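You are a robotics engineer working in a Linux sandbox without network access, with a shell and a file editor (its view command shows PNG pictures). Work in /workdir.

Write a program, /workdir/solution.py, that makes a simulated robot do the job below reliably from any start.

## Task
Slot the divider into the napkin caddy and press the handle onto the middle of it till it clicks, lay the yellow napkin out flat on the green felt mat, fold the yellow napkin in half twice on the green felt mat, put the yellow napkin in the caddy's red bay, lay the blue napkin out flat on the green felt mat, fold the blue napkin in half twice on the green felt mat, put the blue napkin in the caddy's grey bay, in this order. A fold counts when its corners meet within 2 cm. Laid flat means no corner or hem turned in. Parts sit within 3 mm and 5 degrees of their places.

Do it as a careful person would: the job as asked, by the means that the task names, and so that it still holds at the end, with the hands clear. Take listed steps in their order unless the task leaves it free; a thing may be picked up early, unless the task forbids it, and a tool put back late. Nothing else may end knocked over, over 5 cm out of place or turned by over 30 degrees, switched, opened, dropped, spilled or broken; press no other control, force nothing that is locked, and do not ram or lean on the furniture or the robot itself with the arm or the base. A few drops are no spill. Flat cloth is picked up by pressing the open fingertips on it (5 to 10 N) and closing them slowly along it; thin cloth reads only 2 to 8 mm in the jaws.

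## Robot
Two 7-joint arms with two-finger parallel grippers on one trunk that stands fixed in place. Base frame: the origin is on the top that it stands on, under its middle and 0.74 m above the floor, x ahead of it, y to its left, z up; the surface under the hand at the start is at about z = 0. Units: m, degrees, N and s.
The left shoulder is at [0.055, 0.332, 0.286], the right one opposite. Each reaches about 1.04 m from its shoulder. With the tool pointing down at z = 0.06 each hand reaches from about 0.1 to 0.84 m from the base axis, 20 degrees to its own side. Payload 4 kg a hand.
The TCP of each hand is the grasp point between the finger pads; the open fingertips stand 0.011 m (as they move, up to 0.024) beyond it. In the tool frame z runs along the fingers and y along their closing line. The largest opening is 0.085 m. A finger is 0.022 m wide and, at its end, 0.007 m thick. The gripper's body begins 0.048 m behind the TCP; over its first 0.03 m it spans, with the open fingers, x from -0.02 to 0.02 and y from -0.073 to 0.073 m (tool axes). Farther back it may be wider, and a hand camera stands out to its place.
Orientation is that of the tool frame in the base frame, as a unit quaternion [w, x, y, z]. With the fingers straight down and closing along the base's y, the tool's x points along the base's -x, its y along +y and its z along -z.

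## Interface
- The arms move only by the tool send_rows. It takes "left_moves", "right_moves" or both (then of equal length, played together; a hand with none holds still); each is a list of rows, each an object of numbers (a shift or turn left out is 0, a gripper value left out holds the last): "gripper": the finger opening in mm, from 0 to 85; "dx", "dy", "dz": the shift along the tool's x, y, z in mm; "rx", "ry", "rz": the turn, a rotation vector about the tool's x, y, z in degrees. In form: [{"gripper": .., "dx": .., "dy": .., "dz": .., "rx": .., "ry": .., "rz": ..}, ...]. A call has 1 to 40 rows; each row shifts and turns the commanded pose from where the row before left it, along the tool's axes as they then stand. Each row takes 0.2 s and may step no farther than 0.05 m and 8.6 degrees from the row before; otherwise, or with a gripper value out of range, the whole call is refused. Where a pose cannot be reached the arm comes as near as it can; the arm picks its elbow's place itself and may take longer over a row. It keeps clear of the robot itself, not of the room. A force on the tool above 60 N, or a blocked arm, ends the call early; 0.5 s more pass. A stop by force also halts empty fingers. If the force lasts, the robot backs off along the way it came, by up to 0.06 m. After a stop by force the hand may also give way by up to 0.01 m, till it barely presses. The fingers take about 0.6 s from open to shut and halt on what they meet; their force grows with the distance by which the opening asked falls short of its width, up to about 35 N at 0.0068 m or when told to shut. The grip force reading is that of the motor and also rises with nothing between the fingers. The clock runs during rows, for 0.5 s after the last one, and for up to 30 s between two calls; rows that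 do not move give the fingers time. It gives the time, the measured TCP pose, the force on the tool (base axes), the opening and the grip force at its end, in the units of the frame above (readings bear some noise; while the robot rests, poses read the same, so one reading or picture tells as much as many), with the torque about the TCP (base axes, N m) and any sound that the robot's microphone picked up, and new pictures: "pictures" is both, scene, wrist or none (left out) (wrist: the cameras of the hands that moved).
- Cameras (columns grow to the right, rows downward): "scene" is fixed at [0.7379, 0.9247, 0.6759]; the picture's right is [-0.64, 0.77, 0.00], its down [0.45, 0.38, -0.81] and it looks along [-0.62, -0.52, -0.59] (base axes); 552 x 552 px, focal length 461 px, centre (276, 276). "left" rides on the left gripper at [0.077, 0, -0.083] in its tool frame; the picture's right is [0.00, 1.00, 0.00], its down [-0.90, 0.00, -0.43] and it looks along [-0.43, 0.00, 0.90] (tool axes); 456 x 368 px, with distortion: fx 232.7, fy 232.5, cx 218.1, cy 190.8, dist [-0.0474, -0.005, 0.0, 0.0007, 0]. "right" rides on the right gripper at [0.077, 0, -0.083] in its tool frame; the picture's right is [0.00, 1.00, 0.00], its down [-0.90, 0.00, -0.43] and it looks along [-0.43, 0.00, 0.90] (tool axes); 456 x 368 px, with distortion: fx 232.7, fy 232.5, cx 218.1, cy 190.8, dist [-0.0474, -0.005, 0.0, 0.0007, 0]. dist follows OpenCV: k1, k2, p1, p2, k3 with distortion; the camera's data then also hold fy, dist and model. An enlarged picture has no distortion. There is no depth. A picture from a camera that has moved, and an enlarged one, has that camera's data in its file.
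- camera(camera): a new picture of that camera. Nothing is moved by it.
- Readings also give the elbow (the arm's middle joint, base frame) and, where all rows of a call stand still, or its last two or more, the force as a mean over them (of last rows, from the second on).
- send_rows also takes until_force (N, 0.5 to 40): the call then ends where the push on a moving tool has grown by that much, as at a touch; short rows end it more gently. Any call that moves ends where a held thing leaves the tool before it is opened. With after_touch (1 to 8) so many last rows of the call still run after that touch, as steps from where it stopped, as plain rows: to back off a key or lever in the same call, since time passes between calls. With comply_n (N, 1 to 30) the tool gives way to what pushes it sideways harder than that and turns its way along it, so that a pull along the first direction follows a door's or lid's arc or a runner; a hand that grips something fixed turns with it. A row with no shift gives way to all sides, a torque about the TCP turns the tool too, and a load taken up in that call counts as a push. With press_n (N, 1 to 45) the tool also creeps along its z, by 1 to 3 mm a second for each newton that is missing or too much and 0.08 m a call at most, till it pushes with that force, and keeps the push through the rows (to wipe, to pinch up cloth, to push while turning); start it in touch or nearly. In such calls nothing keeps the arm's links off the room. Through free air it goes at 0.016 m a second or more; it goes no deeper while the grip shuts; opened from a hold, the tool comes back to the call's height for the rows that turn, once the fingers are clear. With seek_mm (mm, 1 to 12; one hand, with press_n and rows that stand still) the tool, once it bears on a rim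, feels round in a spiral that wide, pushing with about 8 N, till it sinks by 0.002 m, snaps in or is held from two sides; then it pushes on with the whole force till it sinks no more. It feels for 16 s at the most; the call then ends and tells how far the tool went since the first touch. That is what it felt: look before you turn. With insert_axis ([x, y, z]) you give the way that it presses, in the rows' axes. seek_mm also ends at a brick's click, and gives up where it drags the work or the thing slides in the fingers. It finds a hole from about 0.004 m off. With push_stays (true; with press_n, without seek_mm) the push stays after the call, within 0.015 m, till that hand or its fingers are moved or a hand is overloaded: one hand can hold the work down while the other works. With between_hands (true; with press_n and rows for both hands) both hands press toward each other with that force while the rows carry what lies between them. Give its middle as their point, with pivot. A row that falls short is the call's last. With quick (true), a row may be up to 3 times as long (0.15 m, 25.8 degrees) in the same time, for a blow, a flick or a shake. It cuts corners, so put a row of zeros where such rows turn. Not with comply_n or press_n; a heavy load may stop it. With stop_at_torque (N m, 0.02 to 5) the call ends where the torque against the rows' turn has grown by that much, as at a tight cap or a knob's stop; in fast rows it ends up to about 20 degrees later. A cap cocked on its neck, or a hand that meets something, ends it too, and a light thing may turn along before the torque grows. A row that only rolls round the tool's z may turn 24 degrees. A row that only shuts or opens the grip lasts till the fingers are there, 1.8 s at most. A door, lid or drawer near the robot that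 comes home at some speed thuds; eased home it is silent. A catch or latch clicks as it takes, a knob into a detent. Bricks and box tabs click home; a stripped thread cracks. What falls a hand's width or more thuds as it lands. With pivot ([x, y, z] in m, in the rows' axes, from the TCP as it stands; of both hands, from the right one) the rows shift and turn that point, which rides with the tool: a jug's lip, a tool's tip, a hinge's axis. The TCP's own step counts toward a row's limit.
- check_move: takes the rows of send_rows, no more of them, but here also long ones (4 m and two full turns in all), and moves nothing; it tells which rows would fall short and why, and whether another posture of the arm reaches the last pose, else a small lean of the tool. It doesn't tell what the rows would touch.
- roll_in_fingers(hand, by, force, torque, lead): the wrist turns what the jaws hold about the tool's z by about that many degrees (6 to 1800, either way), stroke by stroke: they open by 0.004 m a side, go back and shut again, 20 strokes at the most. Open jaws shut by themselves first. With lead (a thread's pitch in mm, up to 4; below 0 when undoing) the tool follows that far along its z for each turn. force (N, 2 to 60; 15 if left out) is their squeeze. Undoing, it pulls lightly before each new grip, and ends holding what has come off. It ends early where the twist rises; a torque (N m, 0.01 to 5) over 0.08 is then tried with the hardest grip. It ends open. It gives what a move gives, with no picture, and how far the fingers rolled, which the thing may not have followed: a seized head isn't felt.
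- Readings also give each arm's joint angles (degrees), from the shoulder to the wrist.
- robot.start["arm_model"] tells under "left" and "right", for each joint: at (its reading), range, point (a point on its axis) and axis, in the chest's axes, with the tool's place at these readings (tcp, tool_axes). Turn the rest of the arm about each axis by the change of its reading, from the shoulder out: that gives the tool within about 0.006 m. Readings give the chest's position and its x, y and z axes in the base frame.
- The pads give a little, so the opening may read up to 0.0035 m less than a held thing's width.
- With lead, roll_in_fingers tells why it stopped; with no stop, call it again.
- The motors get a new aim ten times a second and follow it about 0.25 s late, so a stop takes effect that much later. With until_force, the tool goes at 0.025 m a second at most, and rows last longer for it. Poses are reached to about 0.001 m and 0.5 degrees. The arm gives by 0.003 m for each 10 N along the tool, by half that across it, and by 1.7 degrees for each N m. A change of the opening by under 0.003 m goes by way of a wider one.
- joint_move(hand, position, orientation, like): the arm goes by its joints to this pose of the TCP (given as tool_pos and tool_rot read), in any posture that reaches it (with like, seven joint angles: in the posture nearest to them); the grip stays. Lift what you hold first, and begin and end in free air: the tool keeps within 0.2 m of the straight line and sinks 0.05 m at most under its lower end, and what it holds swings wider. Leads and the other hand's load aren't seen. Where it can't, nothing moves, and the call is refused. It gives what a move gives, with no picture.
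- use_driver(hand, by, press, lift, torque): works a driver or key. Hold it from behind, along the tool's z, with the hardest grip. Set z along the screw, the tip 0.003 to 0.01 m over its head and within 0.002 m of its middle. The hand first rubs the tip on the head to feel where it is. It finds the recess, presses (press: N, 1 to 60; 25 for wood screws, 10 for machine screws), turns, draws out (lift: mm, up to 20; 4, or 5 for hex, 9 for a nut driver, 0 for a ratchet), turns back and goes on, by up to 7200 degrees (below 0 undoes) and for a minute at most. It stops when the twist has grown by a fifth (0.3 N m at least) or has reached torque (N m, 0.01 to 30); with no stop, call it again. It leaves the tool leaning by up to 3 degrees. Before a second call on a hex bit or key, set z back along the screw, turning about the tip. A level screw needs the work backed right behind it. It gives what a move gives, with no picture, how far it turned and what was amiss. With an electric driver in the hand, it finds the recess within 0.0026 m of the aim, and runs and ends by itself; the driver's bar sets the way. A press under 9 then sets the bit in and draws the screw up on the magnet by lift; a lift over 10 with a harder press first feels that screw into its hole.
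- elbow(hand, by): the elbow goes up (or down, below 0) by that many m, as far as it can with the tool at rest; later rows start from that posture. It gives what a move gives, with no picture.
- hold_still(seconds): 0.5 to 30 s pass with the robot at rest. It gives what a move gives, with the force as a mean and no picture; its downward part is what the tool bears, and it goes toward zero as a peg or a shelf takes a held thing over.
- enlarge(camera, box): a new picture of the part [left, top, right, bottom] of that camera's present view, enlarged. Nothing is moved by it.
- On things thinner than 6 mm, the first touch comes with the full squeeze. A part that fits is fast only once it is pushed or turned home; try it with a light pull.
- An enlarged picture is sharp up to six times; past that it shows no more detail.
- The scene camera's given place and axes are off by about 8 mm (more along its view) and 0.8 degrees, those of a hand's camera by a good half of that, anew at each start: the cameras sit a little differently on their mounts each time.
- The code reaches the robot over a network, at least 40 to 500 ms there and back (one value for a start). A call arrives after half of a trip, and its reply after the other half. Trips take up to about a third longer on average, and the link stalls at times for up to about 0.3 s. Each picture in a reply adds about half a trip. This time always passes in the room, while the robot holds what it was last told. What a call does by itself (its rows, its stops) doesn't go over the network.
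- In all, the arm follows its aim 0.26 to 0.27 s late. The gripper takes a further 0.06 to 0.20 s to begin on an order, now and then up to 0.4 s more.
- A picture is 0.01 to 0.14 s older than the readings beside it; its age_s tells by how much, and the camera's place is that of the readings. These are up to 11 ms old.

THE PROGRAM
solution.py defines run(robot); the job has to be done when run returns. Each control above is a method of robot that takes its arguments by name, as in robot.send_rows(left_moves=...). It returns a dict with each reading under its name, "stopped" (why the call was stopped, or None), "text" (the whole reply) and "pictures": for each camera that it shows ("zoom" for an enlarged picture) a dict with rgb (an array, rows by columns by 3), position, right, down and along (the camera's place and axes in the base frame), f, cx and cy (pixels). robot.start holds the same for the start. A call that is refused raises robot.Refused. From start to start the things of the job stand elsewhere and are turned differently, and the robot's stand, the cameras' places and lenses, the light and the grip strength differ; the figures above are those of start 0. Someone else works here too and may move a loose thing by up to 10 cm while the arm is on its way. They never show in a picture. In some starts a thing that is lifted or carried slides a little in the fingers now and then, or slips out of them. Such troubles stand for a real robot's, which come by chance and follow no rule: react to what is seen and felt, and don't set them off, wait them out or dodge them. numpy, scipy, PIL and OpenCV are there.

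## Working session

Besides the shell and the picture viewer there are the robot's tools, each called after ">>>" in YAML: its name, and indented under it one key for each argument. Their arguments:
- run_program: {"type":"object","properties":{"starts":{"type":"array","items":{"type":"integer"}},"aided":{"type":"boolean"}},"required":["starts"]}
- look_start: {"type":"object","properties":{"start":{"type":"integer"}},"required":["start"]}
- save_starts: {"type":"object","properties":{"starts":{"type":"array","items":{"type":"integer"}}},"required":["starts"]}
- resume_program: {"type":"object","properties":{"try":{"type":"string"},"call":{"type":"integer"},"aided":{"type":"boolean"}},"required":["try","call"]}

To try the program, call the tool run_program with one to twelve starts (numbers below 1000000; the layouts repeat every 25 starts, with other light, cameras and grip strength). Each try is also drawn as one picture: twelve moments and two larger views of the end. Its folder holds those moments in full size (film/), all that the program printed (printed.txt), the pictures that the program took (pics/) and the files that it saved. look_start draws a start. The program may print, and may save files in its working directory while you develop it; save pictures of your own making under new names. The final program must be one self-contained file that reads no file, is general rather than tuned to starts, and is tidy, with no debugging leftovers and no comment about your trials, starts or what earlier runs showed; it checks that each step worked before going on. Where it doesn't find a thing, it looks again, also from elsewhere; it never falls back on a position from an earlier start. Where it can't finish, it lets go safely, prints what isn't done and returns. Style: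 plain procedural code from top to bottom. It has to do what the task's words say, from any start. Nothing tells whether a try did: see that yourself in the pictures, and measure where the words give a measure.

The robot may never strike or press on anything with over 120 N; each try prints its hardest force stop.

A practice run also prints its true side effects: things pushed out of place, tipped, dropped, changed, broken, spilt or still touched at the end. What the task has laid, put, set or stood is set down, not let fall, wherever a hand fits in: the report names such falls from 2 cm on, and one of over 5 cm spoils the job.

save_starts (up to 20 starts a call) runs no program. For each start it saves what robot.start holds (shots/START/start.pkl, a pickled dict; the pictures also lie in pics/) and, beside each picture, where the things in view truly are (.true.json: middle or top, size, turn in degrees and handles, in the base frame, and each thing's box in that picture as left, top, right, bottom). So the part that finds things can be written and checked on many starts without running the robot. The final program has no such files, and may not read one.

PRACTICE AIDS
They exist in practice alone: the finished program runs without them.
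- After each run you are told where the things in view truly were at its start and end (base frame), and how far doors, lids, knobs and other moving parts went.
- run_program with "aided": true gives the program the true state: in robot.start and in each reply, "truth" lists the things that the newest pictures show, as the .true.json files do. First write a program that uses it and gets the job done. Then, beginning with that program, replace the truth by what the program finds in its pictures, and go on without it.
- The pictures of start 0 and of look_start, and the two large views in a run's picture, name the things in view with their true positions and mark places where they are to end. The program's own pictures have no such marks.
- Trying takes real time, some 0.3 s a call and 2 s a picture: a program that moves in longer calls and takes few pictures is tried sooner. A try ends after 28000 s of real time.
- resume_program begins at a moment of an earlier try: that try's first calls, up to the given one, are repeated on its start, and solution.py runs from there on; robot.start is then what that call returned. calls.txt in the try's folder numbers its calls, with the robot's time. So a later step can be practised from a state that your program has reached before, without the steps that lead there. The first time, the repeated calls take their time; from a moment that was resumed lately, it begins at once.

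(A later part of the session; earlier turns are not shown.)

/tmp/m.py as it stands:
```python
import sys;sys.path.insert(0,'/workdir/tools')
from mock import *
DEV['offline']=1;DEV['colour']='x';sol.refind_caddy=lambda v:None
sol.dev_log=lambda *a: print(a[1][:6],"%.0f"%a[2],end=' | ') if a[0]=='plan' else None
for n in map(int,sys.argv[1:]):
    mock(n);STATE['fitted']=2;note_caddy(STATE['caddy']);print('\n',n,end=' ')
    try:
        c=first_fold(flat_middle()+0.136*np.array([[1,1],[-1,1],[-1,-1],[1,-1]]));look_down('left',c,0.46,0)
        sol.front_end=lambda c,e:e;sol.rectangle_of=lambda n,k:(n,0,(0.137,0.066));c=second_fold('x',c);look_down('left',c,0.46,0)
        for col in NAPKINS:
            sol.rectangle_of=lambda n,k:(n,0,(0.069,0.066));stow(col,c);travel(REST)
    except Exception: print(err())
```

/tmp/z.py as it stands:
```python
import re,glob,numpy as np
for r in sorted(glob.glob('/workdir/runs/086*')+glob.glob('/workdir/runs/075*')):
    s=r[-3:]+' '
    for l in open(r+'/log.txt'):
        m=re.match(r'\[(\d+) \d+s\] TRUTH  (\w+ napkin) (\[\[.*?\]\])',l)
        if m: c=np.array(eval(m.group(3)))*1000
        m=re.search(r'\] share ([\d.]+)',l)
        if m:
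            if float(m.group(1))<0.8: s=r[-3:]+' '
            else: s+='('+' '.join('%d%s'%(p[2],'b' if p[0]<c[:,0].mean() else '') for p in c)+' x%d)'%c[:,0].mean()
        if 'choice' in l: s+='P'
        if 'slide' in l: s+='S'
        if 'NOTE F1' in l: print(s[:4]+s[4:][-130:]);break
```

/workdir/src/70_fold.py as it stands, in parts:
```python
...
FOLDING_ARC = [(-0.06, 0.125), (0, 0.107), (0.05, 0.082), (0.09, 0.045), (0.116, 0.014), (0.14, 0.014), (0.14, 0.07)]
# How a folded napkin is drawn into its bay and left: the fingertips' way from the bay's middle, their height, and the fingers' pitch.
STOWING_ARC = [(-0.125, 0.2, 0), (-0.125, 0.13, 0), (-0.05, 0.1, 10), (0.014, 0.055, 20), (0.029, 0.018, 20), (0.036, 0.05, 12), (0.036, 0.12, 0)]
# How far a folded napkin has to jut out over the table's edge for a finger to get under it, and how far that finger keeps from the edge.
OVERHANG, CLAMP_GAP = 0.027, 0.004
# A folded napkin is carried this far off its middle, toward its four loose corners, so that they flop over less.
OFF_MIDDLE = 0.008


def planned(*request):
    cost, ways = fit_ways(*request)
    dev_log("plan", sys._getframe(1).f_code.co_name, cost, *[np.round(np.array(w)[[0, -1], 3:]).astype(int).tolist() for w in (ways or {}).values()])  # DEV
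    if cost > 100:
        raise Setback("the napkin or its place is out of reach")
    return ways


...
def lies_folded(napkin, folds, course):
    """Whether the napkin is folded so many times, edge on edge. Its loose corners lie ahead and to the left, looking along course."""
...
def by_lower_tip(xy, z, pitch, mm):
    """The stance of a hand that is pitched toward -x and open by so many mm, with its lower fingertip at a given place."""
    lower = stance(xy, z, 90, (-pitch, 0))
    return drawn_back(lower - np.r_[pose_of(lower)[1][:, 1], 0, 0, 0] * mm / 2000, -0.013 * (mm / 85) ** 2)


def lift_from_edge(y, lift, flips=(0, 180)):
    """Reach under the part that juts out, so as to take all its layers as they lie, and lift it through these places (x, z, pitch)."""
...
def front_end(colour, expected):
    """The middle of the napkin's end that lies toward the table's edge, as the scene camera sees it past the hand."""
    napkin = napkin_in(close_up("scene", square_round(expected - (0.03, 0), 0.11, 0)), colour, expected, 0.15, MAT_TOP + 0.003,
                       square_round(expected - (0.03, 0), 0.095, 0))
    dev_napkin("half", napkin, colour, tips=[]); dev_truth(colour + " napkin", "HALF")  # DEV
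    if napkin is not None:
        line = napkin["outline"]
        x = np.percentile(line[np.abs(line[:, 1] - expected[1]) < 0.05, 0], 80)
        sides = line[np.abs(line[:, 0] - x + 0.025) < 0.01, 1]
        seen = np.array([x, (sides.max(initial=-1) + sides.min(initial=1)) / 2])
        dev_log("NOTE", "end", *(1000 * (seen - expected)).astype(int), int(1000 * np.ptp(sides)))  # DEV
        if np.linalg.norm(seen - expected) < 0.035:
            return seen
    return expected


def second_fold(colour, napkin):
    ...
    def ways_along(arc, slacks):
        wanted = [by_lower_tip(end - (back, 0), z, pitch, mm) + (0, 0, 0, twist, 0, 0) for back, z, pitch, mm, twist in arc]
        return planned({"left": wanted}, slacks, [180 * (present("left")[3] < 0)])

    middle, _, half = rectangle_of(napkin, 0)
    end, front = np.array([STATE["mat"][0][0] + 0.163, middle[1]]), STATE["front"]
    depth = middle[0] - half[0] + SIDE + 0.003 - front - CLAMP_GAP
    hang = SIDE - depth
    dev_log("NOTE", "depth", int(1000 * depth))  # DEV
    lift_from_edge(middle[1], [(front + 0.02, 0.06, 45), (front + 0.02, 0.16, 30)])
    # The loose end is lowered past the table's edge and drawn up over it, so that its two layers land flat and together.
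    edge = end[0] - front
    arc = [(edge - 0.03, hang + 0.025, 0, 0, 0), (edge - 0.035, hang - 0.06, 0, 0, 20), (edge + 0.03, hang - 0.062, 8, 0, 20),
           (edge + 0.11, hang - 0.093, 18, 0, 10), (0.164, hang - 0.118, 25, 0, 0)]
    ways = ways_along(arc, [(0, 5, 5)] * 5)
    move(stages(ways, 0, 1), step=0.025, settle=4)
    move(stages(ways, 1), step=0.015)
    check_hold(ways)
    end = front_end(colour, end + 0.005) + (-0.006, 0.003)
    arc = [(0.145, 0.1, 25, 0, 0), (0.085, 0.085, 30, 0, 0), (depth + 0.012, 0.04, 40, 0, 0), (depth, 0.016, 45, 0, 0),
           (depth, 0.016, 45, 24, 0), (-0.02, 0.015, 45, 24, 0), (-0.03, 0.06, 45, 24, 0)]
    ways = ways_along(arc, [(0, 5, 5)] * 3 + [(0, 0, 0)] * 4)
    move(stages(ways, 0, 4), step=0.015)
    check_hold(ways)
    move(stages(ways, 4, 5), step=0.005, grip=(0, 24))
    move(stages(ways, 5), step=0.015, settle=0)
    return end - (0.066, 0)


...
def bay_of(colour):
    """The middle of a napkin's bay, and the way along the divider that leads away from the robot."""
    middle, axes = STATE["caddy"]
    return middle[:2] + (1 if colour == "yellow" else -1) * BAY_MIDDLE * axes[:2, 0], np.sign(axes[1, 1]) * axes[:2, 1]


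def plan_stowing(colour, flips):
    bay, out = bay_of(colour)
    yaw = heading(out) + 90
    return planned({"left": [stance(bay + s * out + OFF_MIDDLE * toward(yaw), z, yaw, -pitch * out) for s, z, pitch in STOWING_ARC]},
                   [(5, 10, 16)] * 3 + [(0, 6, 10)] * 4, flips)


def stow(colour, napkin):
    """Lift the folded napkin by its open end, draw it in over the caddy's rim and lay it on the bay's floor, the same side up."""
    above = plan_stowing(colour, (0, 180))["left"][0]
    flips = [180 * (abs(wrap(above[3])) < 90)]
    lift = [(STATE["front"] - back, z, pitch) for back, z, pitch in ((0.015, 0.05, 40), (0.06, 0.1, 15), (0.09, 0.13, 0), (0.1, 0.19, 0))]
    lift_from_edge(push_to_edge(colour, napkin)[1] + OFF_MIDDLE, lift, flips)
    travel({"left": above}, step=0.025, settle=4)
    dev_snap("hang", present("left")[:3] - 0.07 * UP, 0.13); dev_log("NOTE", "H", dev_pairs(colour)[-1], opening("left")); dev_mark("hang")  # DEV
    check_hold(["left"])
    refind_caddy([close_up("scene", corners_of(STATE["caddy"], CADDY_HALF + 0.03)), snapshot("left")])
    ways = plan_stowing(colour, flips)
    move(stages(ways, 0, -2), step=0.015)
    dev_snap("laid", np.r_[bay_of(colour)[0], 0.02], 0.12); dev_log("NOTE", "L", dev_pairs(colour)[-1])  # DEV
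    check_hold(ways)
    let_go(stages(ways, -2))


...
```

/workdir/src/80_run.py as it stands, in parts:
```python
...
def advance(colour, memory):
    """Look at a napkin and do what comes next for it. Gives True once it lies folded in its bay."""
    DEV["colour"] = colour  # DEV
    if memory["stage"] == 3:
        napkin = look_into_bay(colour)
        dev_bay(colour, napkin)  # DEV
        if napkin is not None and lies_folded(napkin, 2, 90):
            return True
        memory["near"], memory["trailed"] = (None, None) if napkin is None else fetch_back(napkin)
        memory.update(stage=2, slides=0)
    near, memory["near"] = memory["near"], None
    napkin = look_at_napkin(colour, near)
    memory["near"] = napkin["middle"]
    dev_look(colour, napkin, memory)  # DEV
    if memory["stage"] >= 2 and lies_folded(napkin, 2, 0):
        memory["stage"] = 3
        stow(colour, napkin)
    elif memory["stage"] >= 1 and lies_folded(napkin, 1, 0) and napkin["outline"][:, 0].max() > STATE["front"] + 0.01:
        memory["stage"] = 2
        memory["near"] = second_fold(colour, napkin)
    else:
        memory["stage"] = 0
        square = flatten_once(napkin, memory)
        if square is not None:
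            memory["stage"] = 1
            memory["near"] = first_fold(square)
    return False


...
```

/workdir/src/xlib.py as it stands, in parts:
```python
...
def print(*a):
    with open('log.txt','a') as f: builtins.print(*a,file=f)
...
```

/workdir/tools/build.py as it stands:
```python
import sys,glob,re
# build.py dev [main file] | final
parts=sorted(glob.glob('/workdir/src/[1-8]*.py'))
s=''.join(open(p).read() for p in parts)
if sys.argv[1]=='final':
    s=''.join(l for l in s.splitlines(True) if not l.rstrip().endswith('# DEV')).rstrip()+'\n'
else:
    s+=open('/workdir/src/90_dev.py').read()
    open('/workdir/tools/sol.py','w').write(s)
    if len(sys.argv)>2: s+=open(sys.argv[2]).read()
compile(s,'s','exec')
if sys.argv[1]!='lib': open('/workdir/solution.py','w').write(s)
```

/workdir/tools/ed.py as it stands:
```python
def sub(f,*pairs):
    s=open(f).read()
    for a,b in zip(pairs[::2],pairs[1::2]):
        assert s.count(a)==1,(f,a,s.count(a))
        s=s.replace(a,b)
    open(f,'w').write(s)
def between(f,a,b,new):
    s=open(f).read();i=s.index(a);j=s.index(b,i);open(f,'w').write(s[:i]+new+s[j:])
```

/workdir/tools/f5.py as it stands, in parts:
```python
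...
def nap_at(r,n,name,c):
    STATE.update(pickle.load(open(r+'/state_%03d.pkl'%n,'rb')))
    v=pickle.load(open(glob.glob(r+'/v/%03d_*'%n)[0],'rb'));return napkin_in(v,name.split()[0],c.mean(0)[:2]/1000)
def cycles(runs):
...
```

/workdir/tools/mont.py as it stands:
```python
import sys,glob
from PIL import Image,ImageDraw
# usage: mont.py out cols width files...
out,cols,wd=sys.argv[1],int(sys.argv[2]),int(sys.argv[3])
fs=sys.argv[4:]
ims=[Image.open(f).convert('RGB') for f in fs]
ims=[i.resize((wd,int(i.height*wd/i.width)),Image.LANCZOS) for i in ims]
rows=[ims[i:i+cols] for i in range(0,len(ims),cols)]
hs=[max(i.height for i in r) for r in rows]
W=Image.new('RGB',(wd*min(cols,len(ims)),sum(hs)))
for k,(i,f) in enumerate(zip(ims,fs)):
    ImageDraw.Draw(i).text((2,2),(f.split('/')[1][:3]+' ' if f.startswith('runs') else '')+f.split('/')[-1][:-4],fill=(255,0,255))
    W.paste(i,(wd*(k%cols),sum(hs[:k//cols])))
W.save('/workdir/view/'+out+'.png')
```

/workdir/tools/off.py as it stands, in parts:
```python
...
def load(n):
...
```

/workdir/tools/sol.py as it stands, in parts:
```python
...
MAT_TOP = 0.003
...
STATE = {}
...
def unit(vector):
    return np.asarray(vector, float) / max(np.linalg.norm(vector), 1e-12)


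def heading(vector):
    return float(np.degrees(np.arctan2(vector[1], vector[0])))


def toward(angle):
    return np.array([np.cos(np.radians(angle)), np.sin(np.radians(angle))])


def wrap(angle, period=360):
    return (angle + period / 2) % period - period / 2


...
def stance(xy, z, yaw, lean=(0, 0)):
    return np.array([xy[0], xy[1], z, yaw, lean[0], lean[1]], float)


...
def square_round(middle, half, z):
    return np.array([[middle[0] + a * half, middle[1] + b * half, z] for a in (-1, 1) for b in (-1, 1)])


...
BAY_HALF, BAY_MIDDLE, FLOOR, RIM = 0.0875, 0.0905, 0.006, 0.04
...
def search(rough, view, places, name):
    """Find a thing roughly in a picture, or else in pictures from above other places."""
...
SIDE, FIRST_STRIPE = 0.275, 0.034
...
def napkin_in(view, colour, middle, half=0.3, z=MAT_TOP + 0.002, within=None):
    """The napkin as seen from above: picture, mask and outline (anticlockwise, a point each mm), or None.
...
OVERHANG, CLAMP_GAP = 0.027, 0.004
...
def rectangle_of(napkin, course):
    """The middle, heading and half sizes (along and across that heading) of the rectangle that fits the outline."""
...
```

View /workdir/view/a.png

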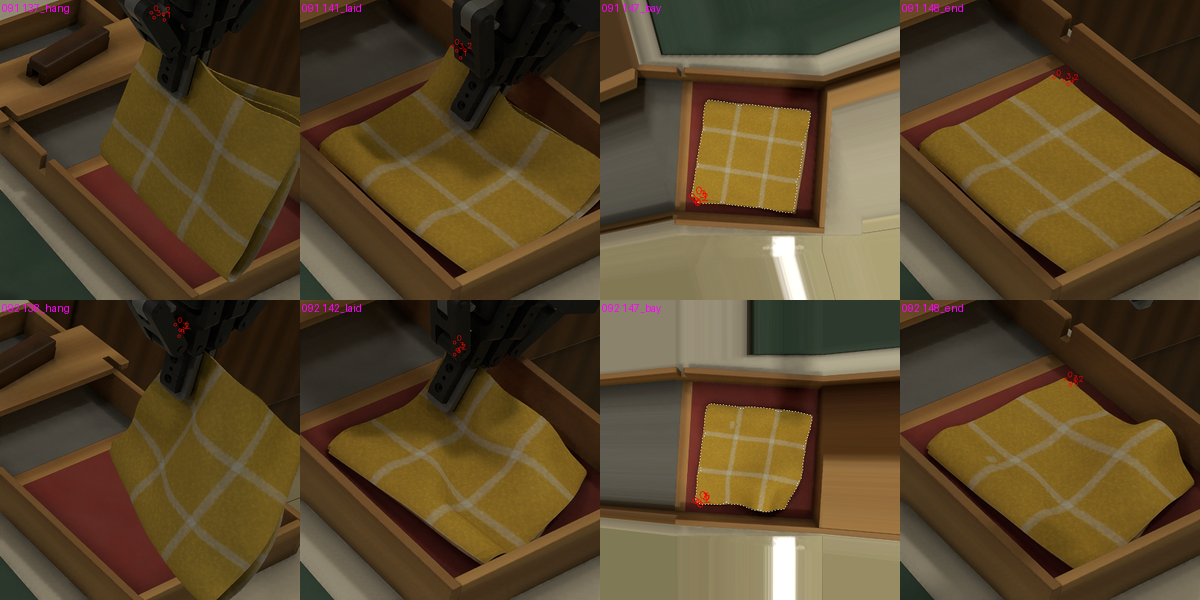

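```bash
cd /workdir; cat > /tmp/h.py <<'E'
import sys; sys.path.insert(0,'/workdir/tools')
from f5 import *
for c in cycles(sys.argv[1:]):
    if 'F2' not in c: continue
    t=open(c['r']+'/log.txt').read()
    m=[m for m in re.finditer(r'\[(\d+) \d+s\] TRUTH HALF \w+ napkin (\[\[.*?\]\])',t) if int(m.group(1))>c['F1'][0]][0];n=int(m.group(1));H=np.array(eval(m.group(2)))*1000
    F=[np.array(eval(k.group(1)))*1000 for k in re.finditer(r'\[%d \d+s\] TRUTH  \w+ napkin (\[\[.*?\]\])'%c['F1'][0],t)][0]
    o=[int(np.abs(F-p).sum(1).argmin()) for p in c['F1'][1]];H=H[o]
    l=[l for l in open(c['r']+'/calls.log') if l.startswith('%d '%(n-1))][0];p=np.array(eval(re.search(r' L (\S+)',l).group(1)))+24*np.array([-0.42,0,-0.9])
    print(c['id'],c['cls'],'L0 %d,%d,%d L1 %d,%d,%d R1 %d,%d R0 %d,%d'%(*(H[0]-p),*(H[1]-p),*(H[2]-p)[:2],*(H[3]-p)[:2]),'F2 L0z %d'%c['F2'][1][0,2])
E
python3 tools/build.py lib; python3 /tmp/h.py 086 087
```

```text
962y e L0 14,61,17 L1 20,50,16 R1 165,68 R0 161,67 F2 L0z 7
964y e L0 27,53,17 L1 21,49,15 R1 169,70 R0 158,72 F2 L0z 5
965y o L0 7,67,16 L1 17,58,15 R1 168,72 R0 165,81 F2 L0z 9
966y o L0 -30,2,-10 L1 16,53,15 R1 173,68 R0 174,67 F2 L0z 17
967y o L0 18,60,13 L1 21,56,17 R1 171,71 R0 172,76 F2 L0z 6
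969y e L0 28,56,19 L1 28,48,15 R1 162,70 R0 158,69 F2 L0z 7
970y e L0 22,56,26 L1 24,47,3 R1 165,66 R0 154,73 F2 L0z 12
973y o L0 29,56,1 L1 39,47,5 R1 163,68 R0 160,69 F2 L0z 6
974y o L0 21,61,10 L1 27,53,7 R1 174,74 R0 177,74 F2 L0z 4
975y e L0 7,63,25 L1 18,57,6 R1 184,67 R0 171,75 F2 L0z 16
978y o L0 25,60,10 L1 26,54,15 R1 165,72 R0 162,73 F2 L0z 6
980y e L0 17,62,18 L1 13,49,23 R1 165,68 R0 165,64 F2 L0z 6
982y e L0 26,56,8 L1 45,37,-3 R1 181,61 R0 175,67 F2 L0z 5
983y e L0 15,59,21 L1 27,48,5 R1 168,74 R0 161,75 F2 L0z 11
984y o L0 1,68,12 L1 10,57,25 R1 162,76 R0 169,75 F2 L0z 5
```

```bash
cd /workdir; cat > /tmp/h2.py <<'E'
import sys; sys.path.insert(0,'/workdir/tools')
from f5 import *
rows=[]
for c in cycles(sys.argv[1:]):
    if 'F2' not in c: continue
    t=open(c['r']+'/log.txt').read()
    m=[m for m in re.finditer(r'\[(\d+) \d+s\] TRUTH HALF \w+ napkin (\[\[.*?\]\])',t) if int(m.group(1))>c['F1'][0]][0];n=int(m.group(1));H=np.array(eval(m.group(2)))*1000
    F=[np.array(eval(k.group(1)))*1000 for k in re.finditer(r'\[%d \d+s\] TRUTH  \w+ napkin (\[\[.*?\]\])'%c['F1'][0],t)][0]
    o=[int(np.abs(F-p).sum(1).argmin()) for p in c['F1'][1]];H=H[o];F=F[o];G=c['F2'][1]
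    n1=nap_at(c['r'],c['F1'][0],c['name'],F);middle,course,half=rectangle_of(n1,0);front=STATE['front']
    depth = middle[0] - half[0] + SIDE + 0.003 - front - CLAMP_GAP
    l1=n1['outline'];hem1=l1[abs(l1[:,0]-front+0.01)<0.01,1].max();tip1=np.percentile(l1[abs(l1[:,1]-hem1+0.035)<0.015,0],80)
    expected=np.array([STATE["mat"][0][0] + 0.168, middle[1]+0.005])
    v=pickle.load(open(glob.glob(c['r']+'/v/%03d_*'%n)[0],'rb'))
    line=napkin_in(v,'yellow',expected,0.15,MAT_TOP+0.003,square_round(expected-(0.03,0),0.095,0))['outline']
    x=np.percentile(line[np.abs(line[:,1]-expected[1])<0.05,0],80);sides=line[np.abs(line[:,0]-x+0.025)<0.01,1]
    xc=np.percentile(line[np.abs(line[:,1]-sides.max()+0.03)<0.015,0],80)
    R=(H[2]+H[3])[:2]/2000;L=(F[0]+F[1])[:2]/2000;L2=(G[0]+G[1])[:2]/2000;R2=(G[2]+G[3])[:2]/2000
    l=[l for l in open(c['r']+'/calls.log') if l.startswith('%d '%(n+1))][0];p=np.array(eval(re.search(r' L (\S+)',l).group(1)))[:2]/1000-(0.017,0)
    rows.append(1000*np.r_[R[0]-x,R[0]-xc,R[1]-(sides.max()+sides.min())/2,R[1]-sides.max(),R2-R,L2-p,L2[0]-p[0]-depth,L2[0]-p[0]-(tip1-front-CLAMP_GAP),L2[1]-p[1]-(hem1-middle[1]),course/1000])
A=np.array(rows);np.set_printoptions(precision=1)
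print('Rx-xm Rx-xc Ry-ym Ry-hem dRx dRy Lx Ly Lx-depth Lx-tip Ly-hem course');print(A.round().astype(int));print(A.mean(0));print(A.std(0))
E
python3 /tmp/h2.py 086 087
```

```text
Rx-xm Rx-xc Ry-ym Ry-hem dRx dRy Lx Ly Lx-depth Lx-tip Ly-hem course
[[ -7  -5  65  -4   0   1  25  57  -1   6  -5  -2]
 [ -8  -7  66  -2   1   0  24  60   0   2  -3  -2]
 [-10  -4  65  -5   1   1  16  66  -6   1  -2   2]
 [ -6  -4  66   0   0   0  19  60  -5  -1  -7  -1]
 [ -9  -3  65  -3   0   1  19  63  -4   0   1  -1]
 [ -5  -2  65  -1   0   0  25  63   1   5  -2  -2]
 [-12  -9  64  -4   0   1  24  61   1   8   0  -2]
 [ -6  -3  67   0  -1   1  22  63  -1   6  -1  -1]
 [ -6  -4  67   1   0   0  19  64  -5  -2  -4  -1]
 [ -8  -8  64  -4   0   1  20  65  -2   0   3  -1]
 [-10  -6  66  -1   1   1  22  64  -4   0  -1  -1]
 [ -4  -3  64  -4   1   0  26  59  -1   3  -4  -2]
 [ -6  -6  64  -3   1   0  21  40  -1   2 -25   0]
 [ -7  -5  66  -2   0   0  21  63  -1   2   1  -1]
 [-13  -6  65  -1   2  -1  21  65   4   4  -3  -1]]
[-7.7 -5.  65.3 -2.2  0.2  0.3 21.5 60.9 -1.7  2.4 -3.5 -0.9]
[2.6 1.9 1.  1.7 0.4 0.4 2.6 5.9 2.7 2.7 6.1 0.9]
```

```bash
cd /workdir; sed -i "s/086\*')+glob.glob('\/workdir\/runs\/075\*')/087*')/; s/if 'NOTE F1' in l:/if 'NOTE F1' in l or 'Timeout' in l:/; s/-130:/-230:/" /tmp/z.py; python3 /tmp/z.py | grep "^976\|^979\|^981"; python3 tools/mont.py a 5 240 $(ls runs/087_start981/d/*_{slide,stroke,pick}.png | sort | tail -n 10) $(ls runs/087_start979/d/*_{slide,stroke,pick}.png | sort | tail -n 6) $(ls runs/087_start976/d/*_{slide,stroke,pick}.png | sort | tail -n 4)
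```

```text
976 P(12 1 4b 13b x352)S(10 8 4b 9b x272)S(5 8 4b 10b x331)S(6 7 4b 9b x340)S
979 P(1 4 4b 4b x342)S(2 7 4b 4b x288)S(1 1 4b 4b x337)S(3 1 4b 4b x328)S(4 4 4b 4b x281)P(15b 18b 9 16 x267)S(11b 19b 6 16 x335)S(7b 16b 9 19 x264)
981 P(2 1 4b 4b x352)S(17 4 4b 4b x274)S(3 1 4b 4b x341)S(2 1 4b 4b x332)S(8 4 4b 4b x269)P(8b 26b 10 16 x268)S(7b 26b 6 11 x338)S(7b 17b 8 14 x262)S(7b 17b 7 11 x334)S(9b 20b 7 12 x315)S
```

View /workdir/view/a.png

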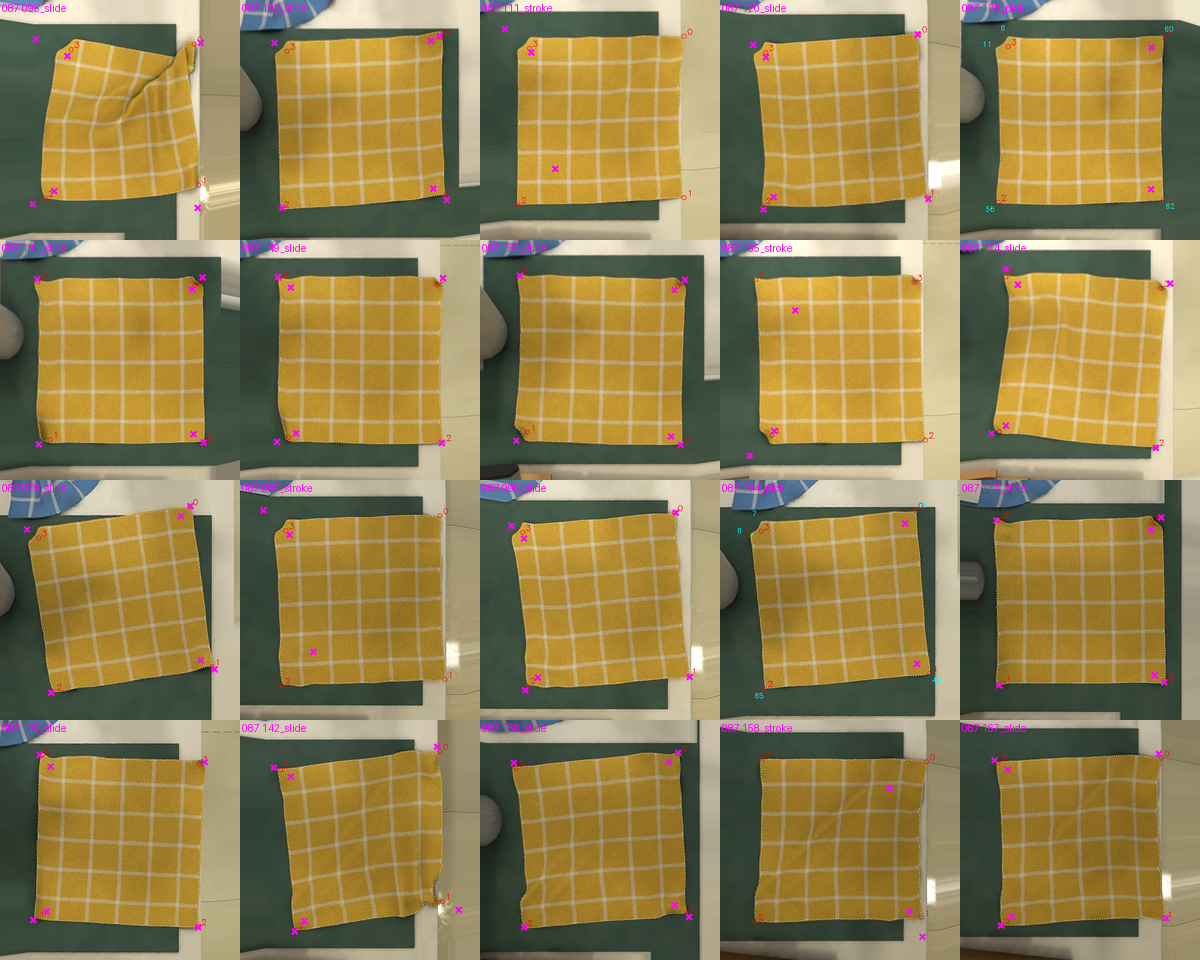

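```bash
cd /workdir; python3 - <<'E'
import sys; sys.path.insert(0,'tools')
from ed import *
f='src/70_fold.py'
sub(f,'''# How a folded napkin is drawn into its bay and left: the fingertips' way from the bay's middle, their height, and the fingers' pitch.
STOWING_ARC = [(-0.125, 0.2, 0), (-0.125, 0.13, 0), (-0.05, 0.1, 10), (0.014, 0.055, 20), (0.029, 0.018, 20), (0.036, 0.05, 12), (0.036, 0.12, 0)]
''','''# How a folded napkin is drawn into its bay and left: the fingertips' way from where they let go, their height, and the fingers' pitch.
STOWING_ARC = [(-0.18, 0.225, 0), (-0.18, 0.15, 0), (-0.092, 0.114, 10), (-0.018, 0.061, 20), (0, 0.018, 20), (0.008, 0.055, 12), (0.008, 0.13, 0)]
''','''# A folded napkin is carried this far off its middle, toward its four loose corners, so that they flop over less.
OFF_MIDDLE = 0.008
''','''# A napkin that is folded once or twice is held this far off its middle, toward its loose corners, so that they do not flop over.
OFF_MIDDLE = {1: 0.022, 2: 0.032}
''','''    """The middle of the napkin's end that lies toward the table's edge, as the scene camera sees it past the hand."""''',
'''    """The napkin's end toward the table's edge (x near its loose corners, y at its middle), as the scene camera sees it past the hand."""''',
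'''        x = np.percentile(line[np.abs(line[:, 1] - expected[1]) < 0.05, 0], 80)
''','''        x = np.percentile(np.r_[0, line[np.abs(line[:, 1] - expected[1] - 0.032) < 0.016, 0]], 80)
''','''by_lower_tip(end - (back, 0), z, pitch, mm) + (0, 0, 0, twist, 0, 0) for back, z, pitch, mm, twist in arc]''',
'''by_lower_tip(end + (-back, aside), z, pitch, mm) + (0, 0, 0, twist, 0, 0) for back, aside, z, pitch, mm, twist in arc]''',
'lift_from_edge(middle[1], [','lift_from_edge(middle[1] + OFF_MIDDLE[1], [',
'''    edge = end[0] - front
    arc = [(edge - 0.03, hang + 0.025, 0, 0, 0), (edge - 0.035, hang - 0.06, 0, 0, 20), (edge + 0.03, hang - 0.062, 8, 0, 20),
           (edge + 0.11, hang - 0.093, 18, 0, 10), (0.164, hang - 0.118, 25, 0, 0)]
''','''    # Held off its middle it hangs askew, and so it is drawn askew.
    edge, off = end[0] - front, OFF_MIDDLE[1]
    arc = [(back, off * (back - 0.095) / (hang - SIDE / 2), hang - sunk, pitch, 0, twist) for back, sunk, pitch, twist in (
        (edge - 0.03, -0.025, 0, 0), (edge - 0.035, 0.06, 0, 20), (edge + 0.03, 0.062, 8, 20), (edge + 0.11, 0.093, 18, 10), (0.164, 0.118, 25, 0))]
''','''(-0.006, 0.003)
    arc = [(0.145, 0.1, 25, 0, 0), (0.085, 0.085, 30, 0, 0), (depth + 0.012, 0.04, 40, 0, 0), (depth, 0.016, 45, 0, 0),
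           (depth, 0.016, 45, 24, 0), (-0.02, 0.015, 45, 24, 0), (-0.03, 0.06, 45, 24, 0)]
''','''(-0.0035, 0.003)
    arc = [(0.145, off / 2, 0.1, 25, 0, 0)] + [(back, off, z, pitch, mm, 0) for back, z, pitch, mm in (
        (0.085, 0.085, 30, 0), (depth + 0.012, 0.04, 40, 0), (depth, 0.016, 45, 0), (depth, 0.016, 45, 24), (-0.02, 0.015, 45, 24), (-0.03, 0.06, 45, 24))]
''','''    """The middle of a napkin's bay, and the way along the divider that leads away from the robot."""
    middle, axes = STATE["caddy"]
    return middle[:2] + (1 if colour == "yellow" else -1) * BAY_MIDDLE * axes[:2, 0], np.sign(axes[1, 1]) * axes[:2, 1]
''','''    """The middle of a napkin's bay, and the heading on which the divider lies to its left."""
    middle, axes = STATE["caddy"]
    outward = (1 if colour == "yellow" else -1) * axes[:2, 0]
    return middle[:2] + BAY_MIDDLE * outward, wrap(heading(outward) + 90)
''','''    bay, out = bay_of(colour)
    yaw = heading(out) + 90
    return planned({"left": [stance(bay + s * out + OFF_MIDDLE * toward(yaw), z, yaw, -pitch * out) for s, z, pitch in STOWING_ARC]},
''','''    bay, course = bay_of(colour)
    aside = OFF_MIDDLE[2] * toward(course + 90)
    end, way = bay + 0.029 * toward(course) + aside, unit(0.055 * toward(course) + aside)
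    return planned({"left": [stance(end + s * way, z, course + 90, -pitch * toward(course)) for s, z, pitch in STOWING_ARC]},
''','''    flips = [180 * (abs(wrap(above[3])) < 90)]
''','''    flips = [180 * (abs(wrap(above[3] - bay_of(colour)[1] - 90)) > 90)]
''','napkin)[1] + OFF_MIDDLE, lift','napkin)[1] + OFF_MIDDLE[2], lift')
sub('src/80_run.py','lies_folded(napkin, 2, 90)','lies_folded(napkin, 2, bay_of(colour)[1])')
E
grep -n "bay_of" src/*.py | cut -c1-120; grep -n "def refind_caddy" -A16 src/40_caddy.py; python3 tools/build.py lib; python3 /tmp/m.py $(seq 0 24) | sed 's/first_.*ways_a 0  | plan_s/plan_s/; s/plan_s//g; s/push_t//g; s/lift_f//g' | tr -s ' ' | tr '\n' ';'
```

```text
src/70_fold.py:163:def bay_of(colour):
src/70_fold.py:171:    bay, course = bay_of(colour)
src/70_fold.py:181:    flips = [180 * (abs(wrap(above[3] - bay_of(colour)[1] - 90)) > 90)]
src/70_fold.py:190:    dev_snap("laid", np.r_[bay_of(colour)[0], 0.02], 0.12); dev_log("NOTE", "L", dev_pairs(colour)[-1
src/70_fold.py:197:    bay = bay_of(colour)[0]
src/80_run.py:53:        if napkin is not None and lies_folded(napkin, 2, bay_of(colour)[1]):
31:def refind_caddy(views):
32-    """Measure the caddy anew; look for it if it is no longer where it was."""
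33-    (pose, share), = fit_things(views, [(caddy_edges, STATE["caddy"], LYING)], (0.008, 0.003))
34-    dev_log("refind", pose[0], heading(pose[1][:, 0]), share)  # DEV
35-    if share < 0.25 or np.linalg.norm(pose[0] - STATE["caddy"][0]) > 0.004:
36-        scene = snapshot("scene")
37-        pose = rough_caddy(scene)
38-        if pose is None:
39-            raise Setback("the caddy is not in sight")
40-        (pose, share), = fit_things(views + [scene], [(caddy_edges, pose, LYING)], (0.015, 0.006, 0.003))
41-    note_caddy(pose)
42-
43-
44-def caddy_walls():
45-    """The pose and the half sizes of each of the caddy's walls."""
46-    for outward in np.array([[1, 0, 0], [-1, 0, 0], [0, 1, 0], [0, -1, 0]]):
47-        yield joined(STATE["caddy"], (outward * (CADDY_HALF - 0.0035), np.eye(3))), np.where(outward, 0.0035, CADDY_HALF)
; 0 first_ 3 | 0 | ways_a 0 | ways_a 0 | 6 | 0 | 0 | 6 | 0 | 0 | 0 | 0 | ; 1 first_ 3 | 0 | ways_a 0 | ways_a 0 | 7 | 0 | 0 | 7 | 0 | 0 | 0 | 0 | ; 2 first_ 3 | 0 | ways_a 0 | ways_a 0 | 0 | 0 | 0 | 0 | 4 | 0 | 0 | 4 | ; 3 first_ 3 | 0 | ways_a 0 | ways_a 0 | 0 | 0 | 0 | 0 | 3 | 0 | 0 | 3 | ; 4 first_ 3 | 0 | ways_a 0 | ways_a 0 | 0 | 0 | 0 | 0 | 6 | 0 | 0 | 6 | ; 5 first_ 8 | 0 | ways_a 0 | ways_a 0 | 0 | 0 | 2 | 0 | 3 | 0 | 2 | 3 | ; 6 first_ 3 | 0 | ways_a 0 | ways_a 0 | 0 | 0 | 0 | 0 | 4 | 0 | 0 | 4 | ; 7 first_ 4 | 0 | ways_a 0 | ways_a 0 | 0 | 0 | 0 | 0 | 3 | 0 | 0 | 3 | ; 8 first_ 4 | 0 | ways_a 0 | ways_a 0 | 0 | 0 | 0 | 0 | 3 | 0 | 0 | 3 | ; 9 first_ 8 | 0 | ways_a 0 | ways_a 0 | 0 | 0 | 2 | 0 | 4 | 0 | 2 | 4 | ; 10 first_ 8 | 0 | ways_a 0 | ways_a 0 | 1 | 0 | 2 | 1 | 5 | 0 | 2 | 5 | ; 11 first_ 8 | 0 | ways_a 0 | ways_a 0 | 0 | 0 | 2 | 0 | 4 | 0 | 2 | 4 | ; 12 first_ 8 | 0 | ways_a 0 | ways_a 0 | 4 | 0 | 2 | 4 | 0 | 0 | 2 | 0 | ;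 13 first_ 3 | 0 | ways_a 0 | ways_a 0 | 0 | 0 | 0 | 0 | 5 | 0 | 0 | 5 | ; 14 first_ 3 | 0 | ways_a 0 | ways_a 0 | 0 | 0 | 0 | 0 | 4 | 0 | 0 | 4 | ; 15 first_ 3 | 0 | ways_a 0 | ways_a 0 | 0 | 0 | 0 | 0 | 5 | 0 | 0 | 5 | ; 16 first_ 8 | 0 | ways_a 0 | ways_a 0 | 0 | 0 | 2 | 0 | 3 | 0 | 2 | 3 | ; 17 first_ 4 | 0 | ways_a 0 | ways_a 0 | 0 | 0 | 0 | 0 | 3 | 0 | 0 | 3 | ; 18 first_ 3 | 0 | ways_a 0 | ways_a 0 | 0 | 0 | 0 | 0 | 4 | 0 | 0 | 4 | ; 19 first_ 8 | 0 | ways_a 0 | ways_a 0 | 0 | 0 | 2 | 0 | 4 | 0 | 2 | 4 | ; 20 first_ 4 | 0 | ways_a 0 | ways_a 0 | 0 | 0 | 0 | 0 | 3 | 0 | 0 | 3 | ; 21 first_ 3 | 0 | ways_a 0 | ways_a 0 | 0 | 0 | 0 | 0 | 3 | 0 | 0 | 3 | ; 22 first_ 8 | 0 | ways_a 0 | ways_a 0 | 0 | 0 | 2 | 0 | 4 | 0 | 2 | 4 | ; 23 first_ 8 | 0 | ways_a 0 | ways_a 0 | 0 | 0 | 2 | 0 | 4 | 0 | 2 | 4 | ; 24 first_ 8 | 0 | ways_a 0 | ways_a 0 | 0 | 0 | 2 | 0 | 4 | 0 | 2 | 4 | 
```

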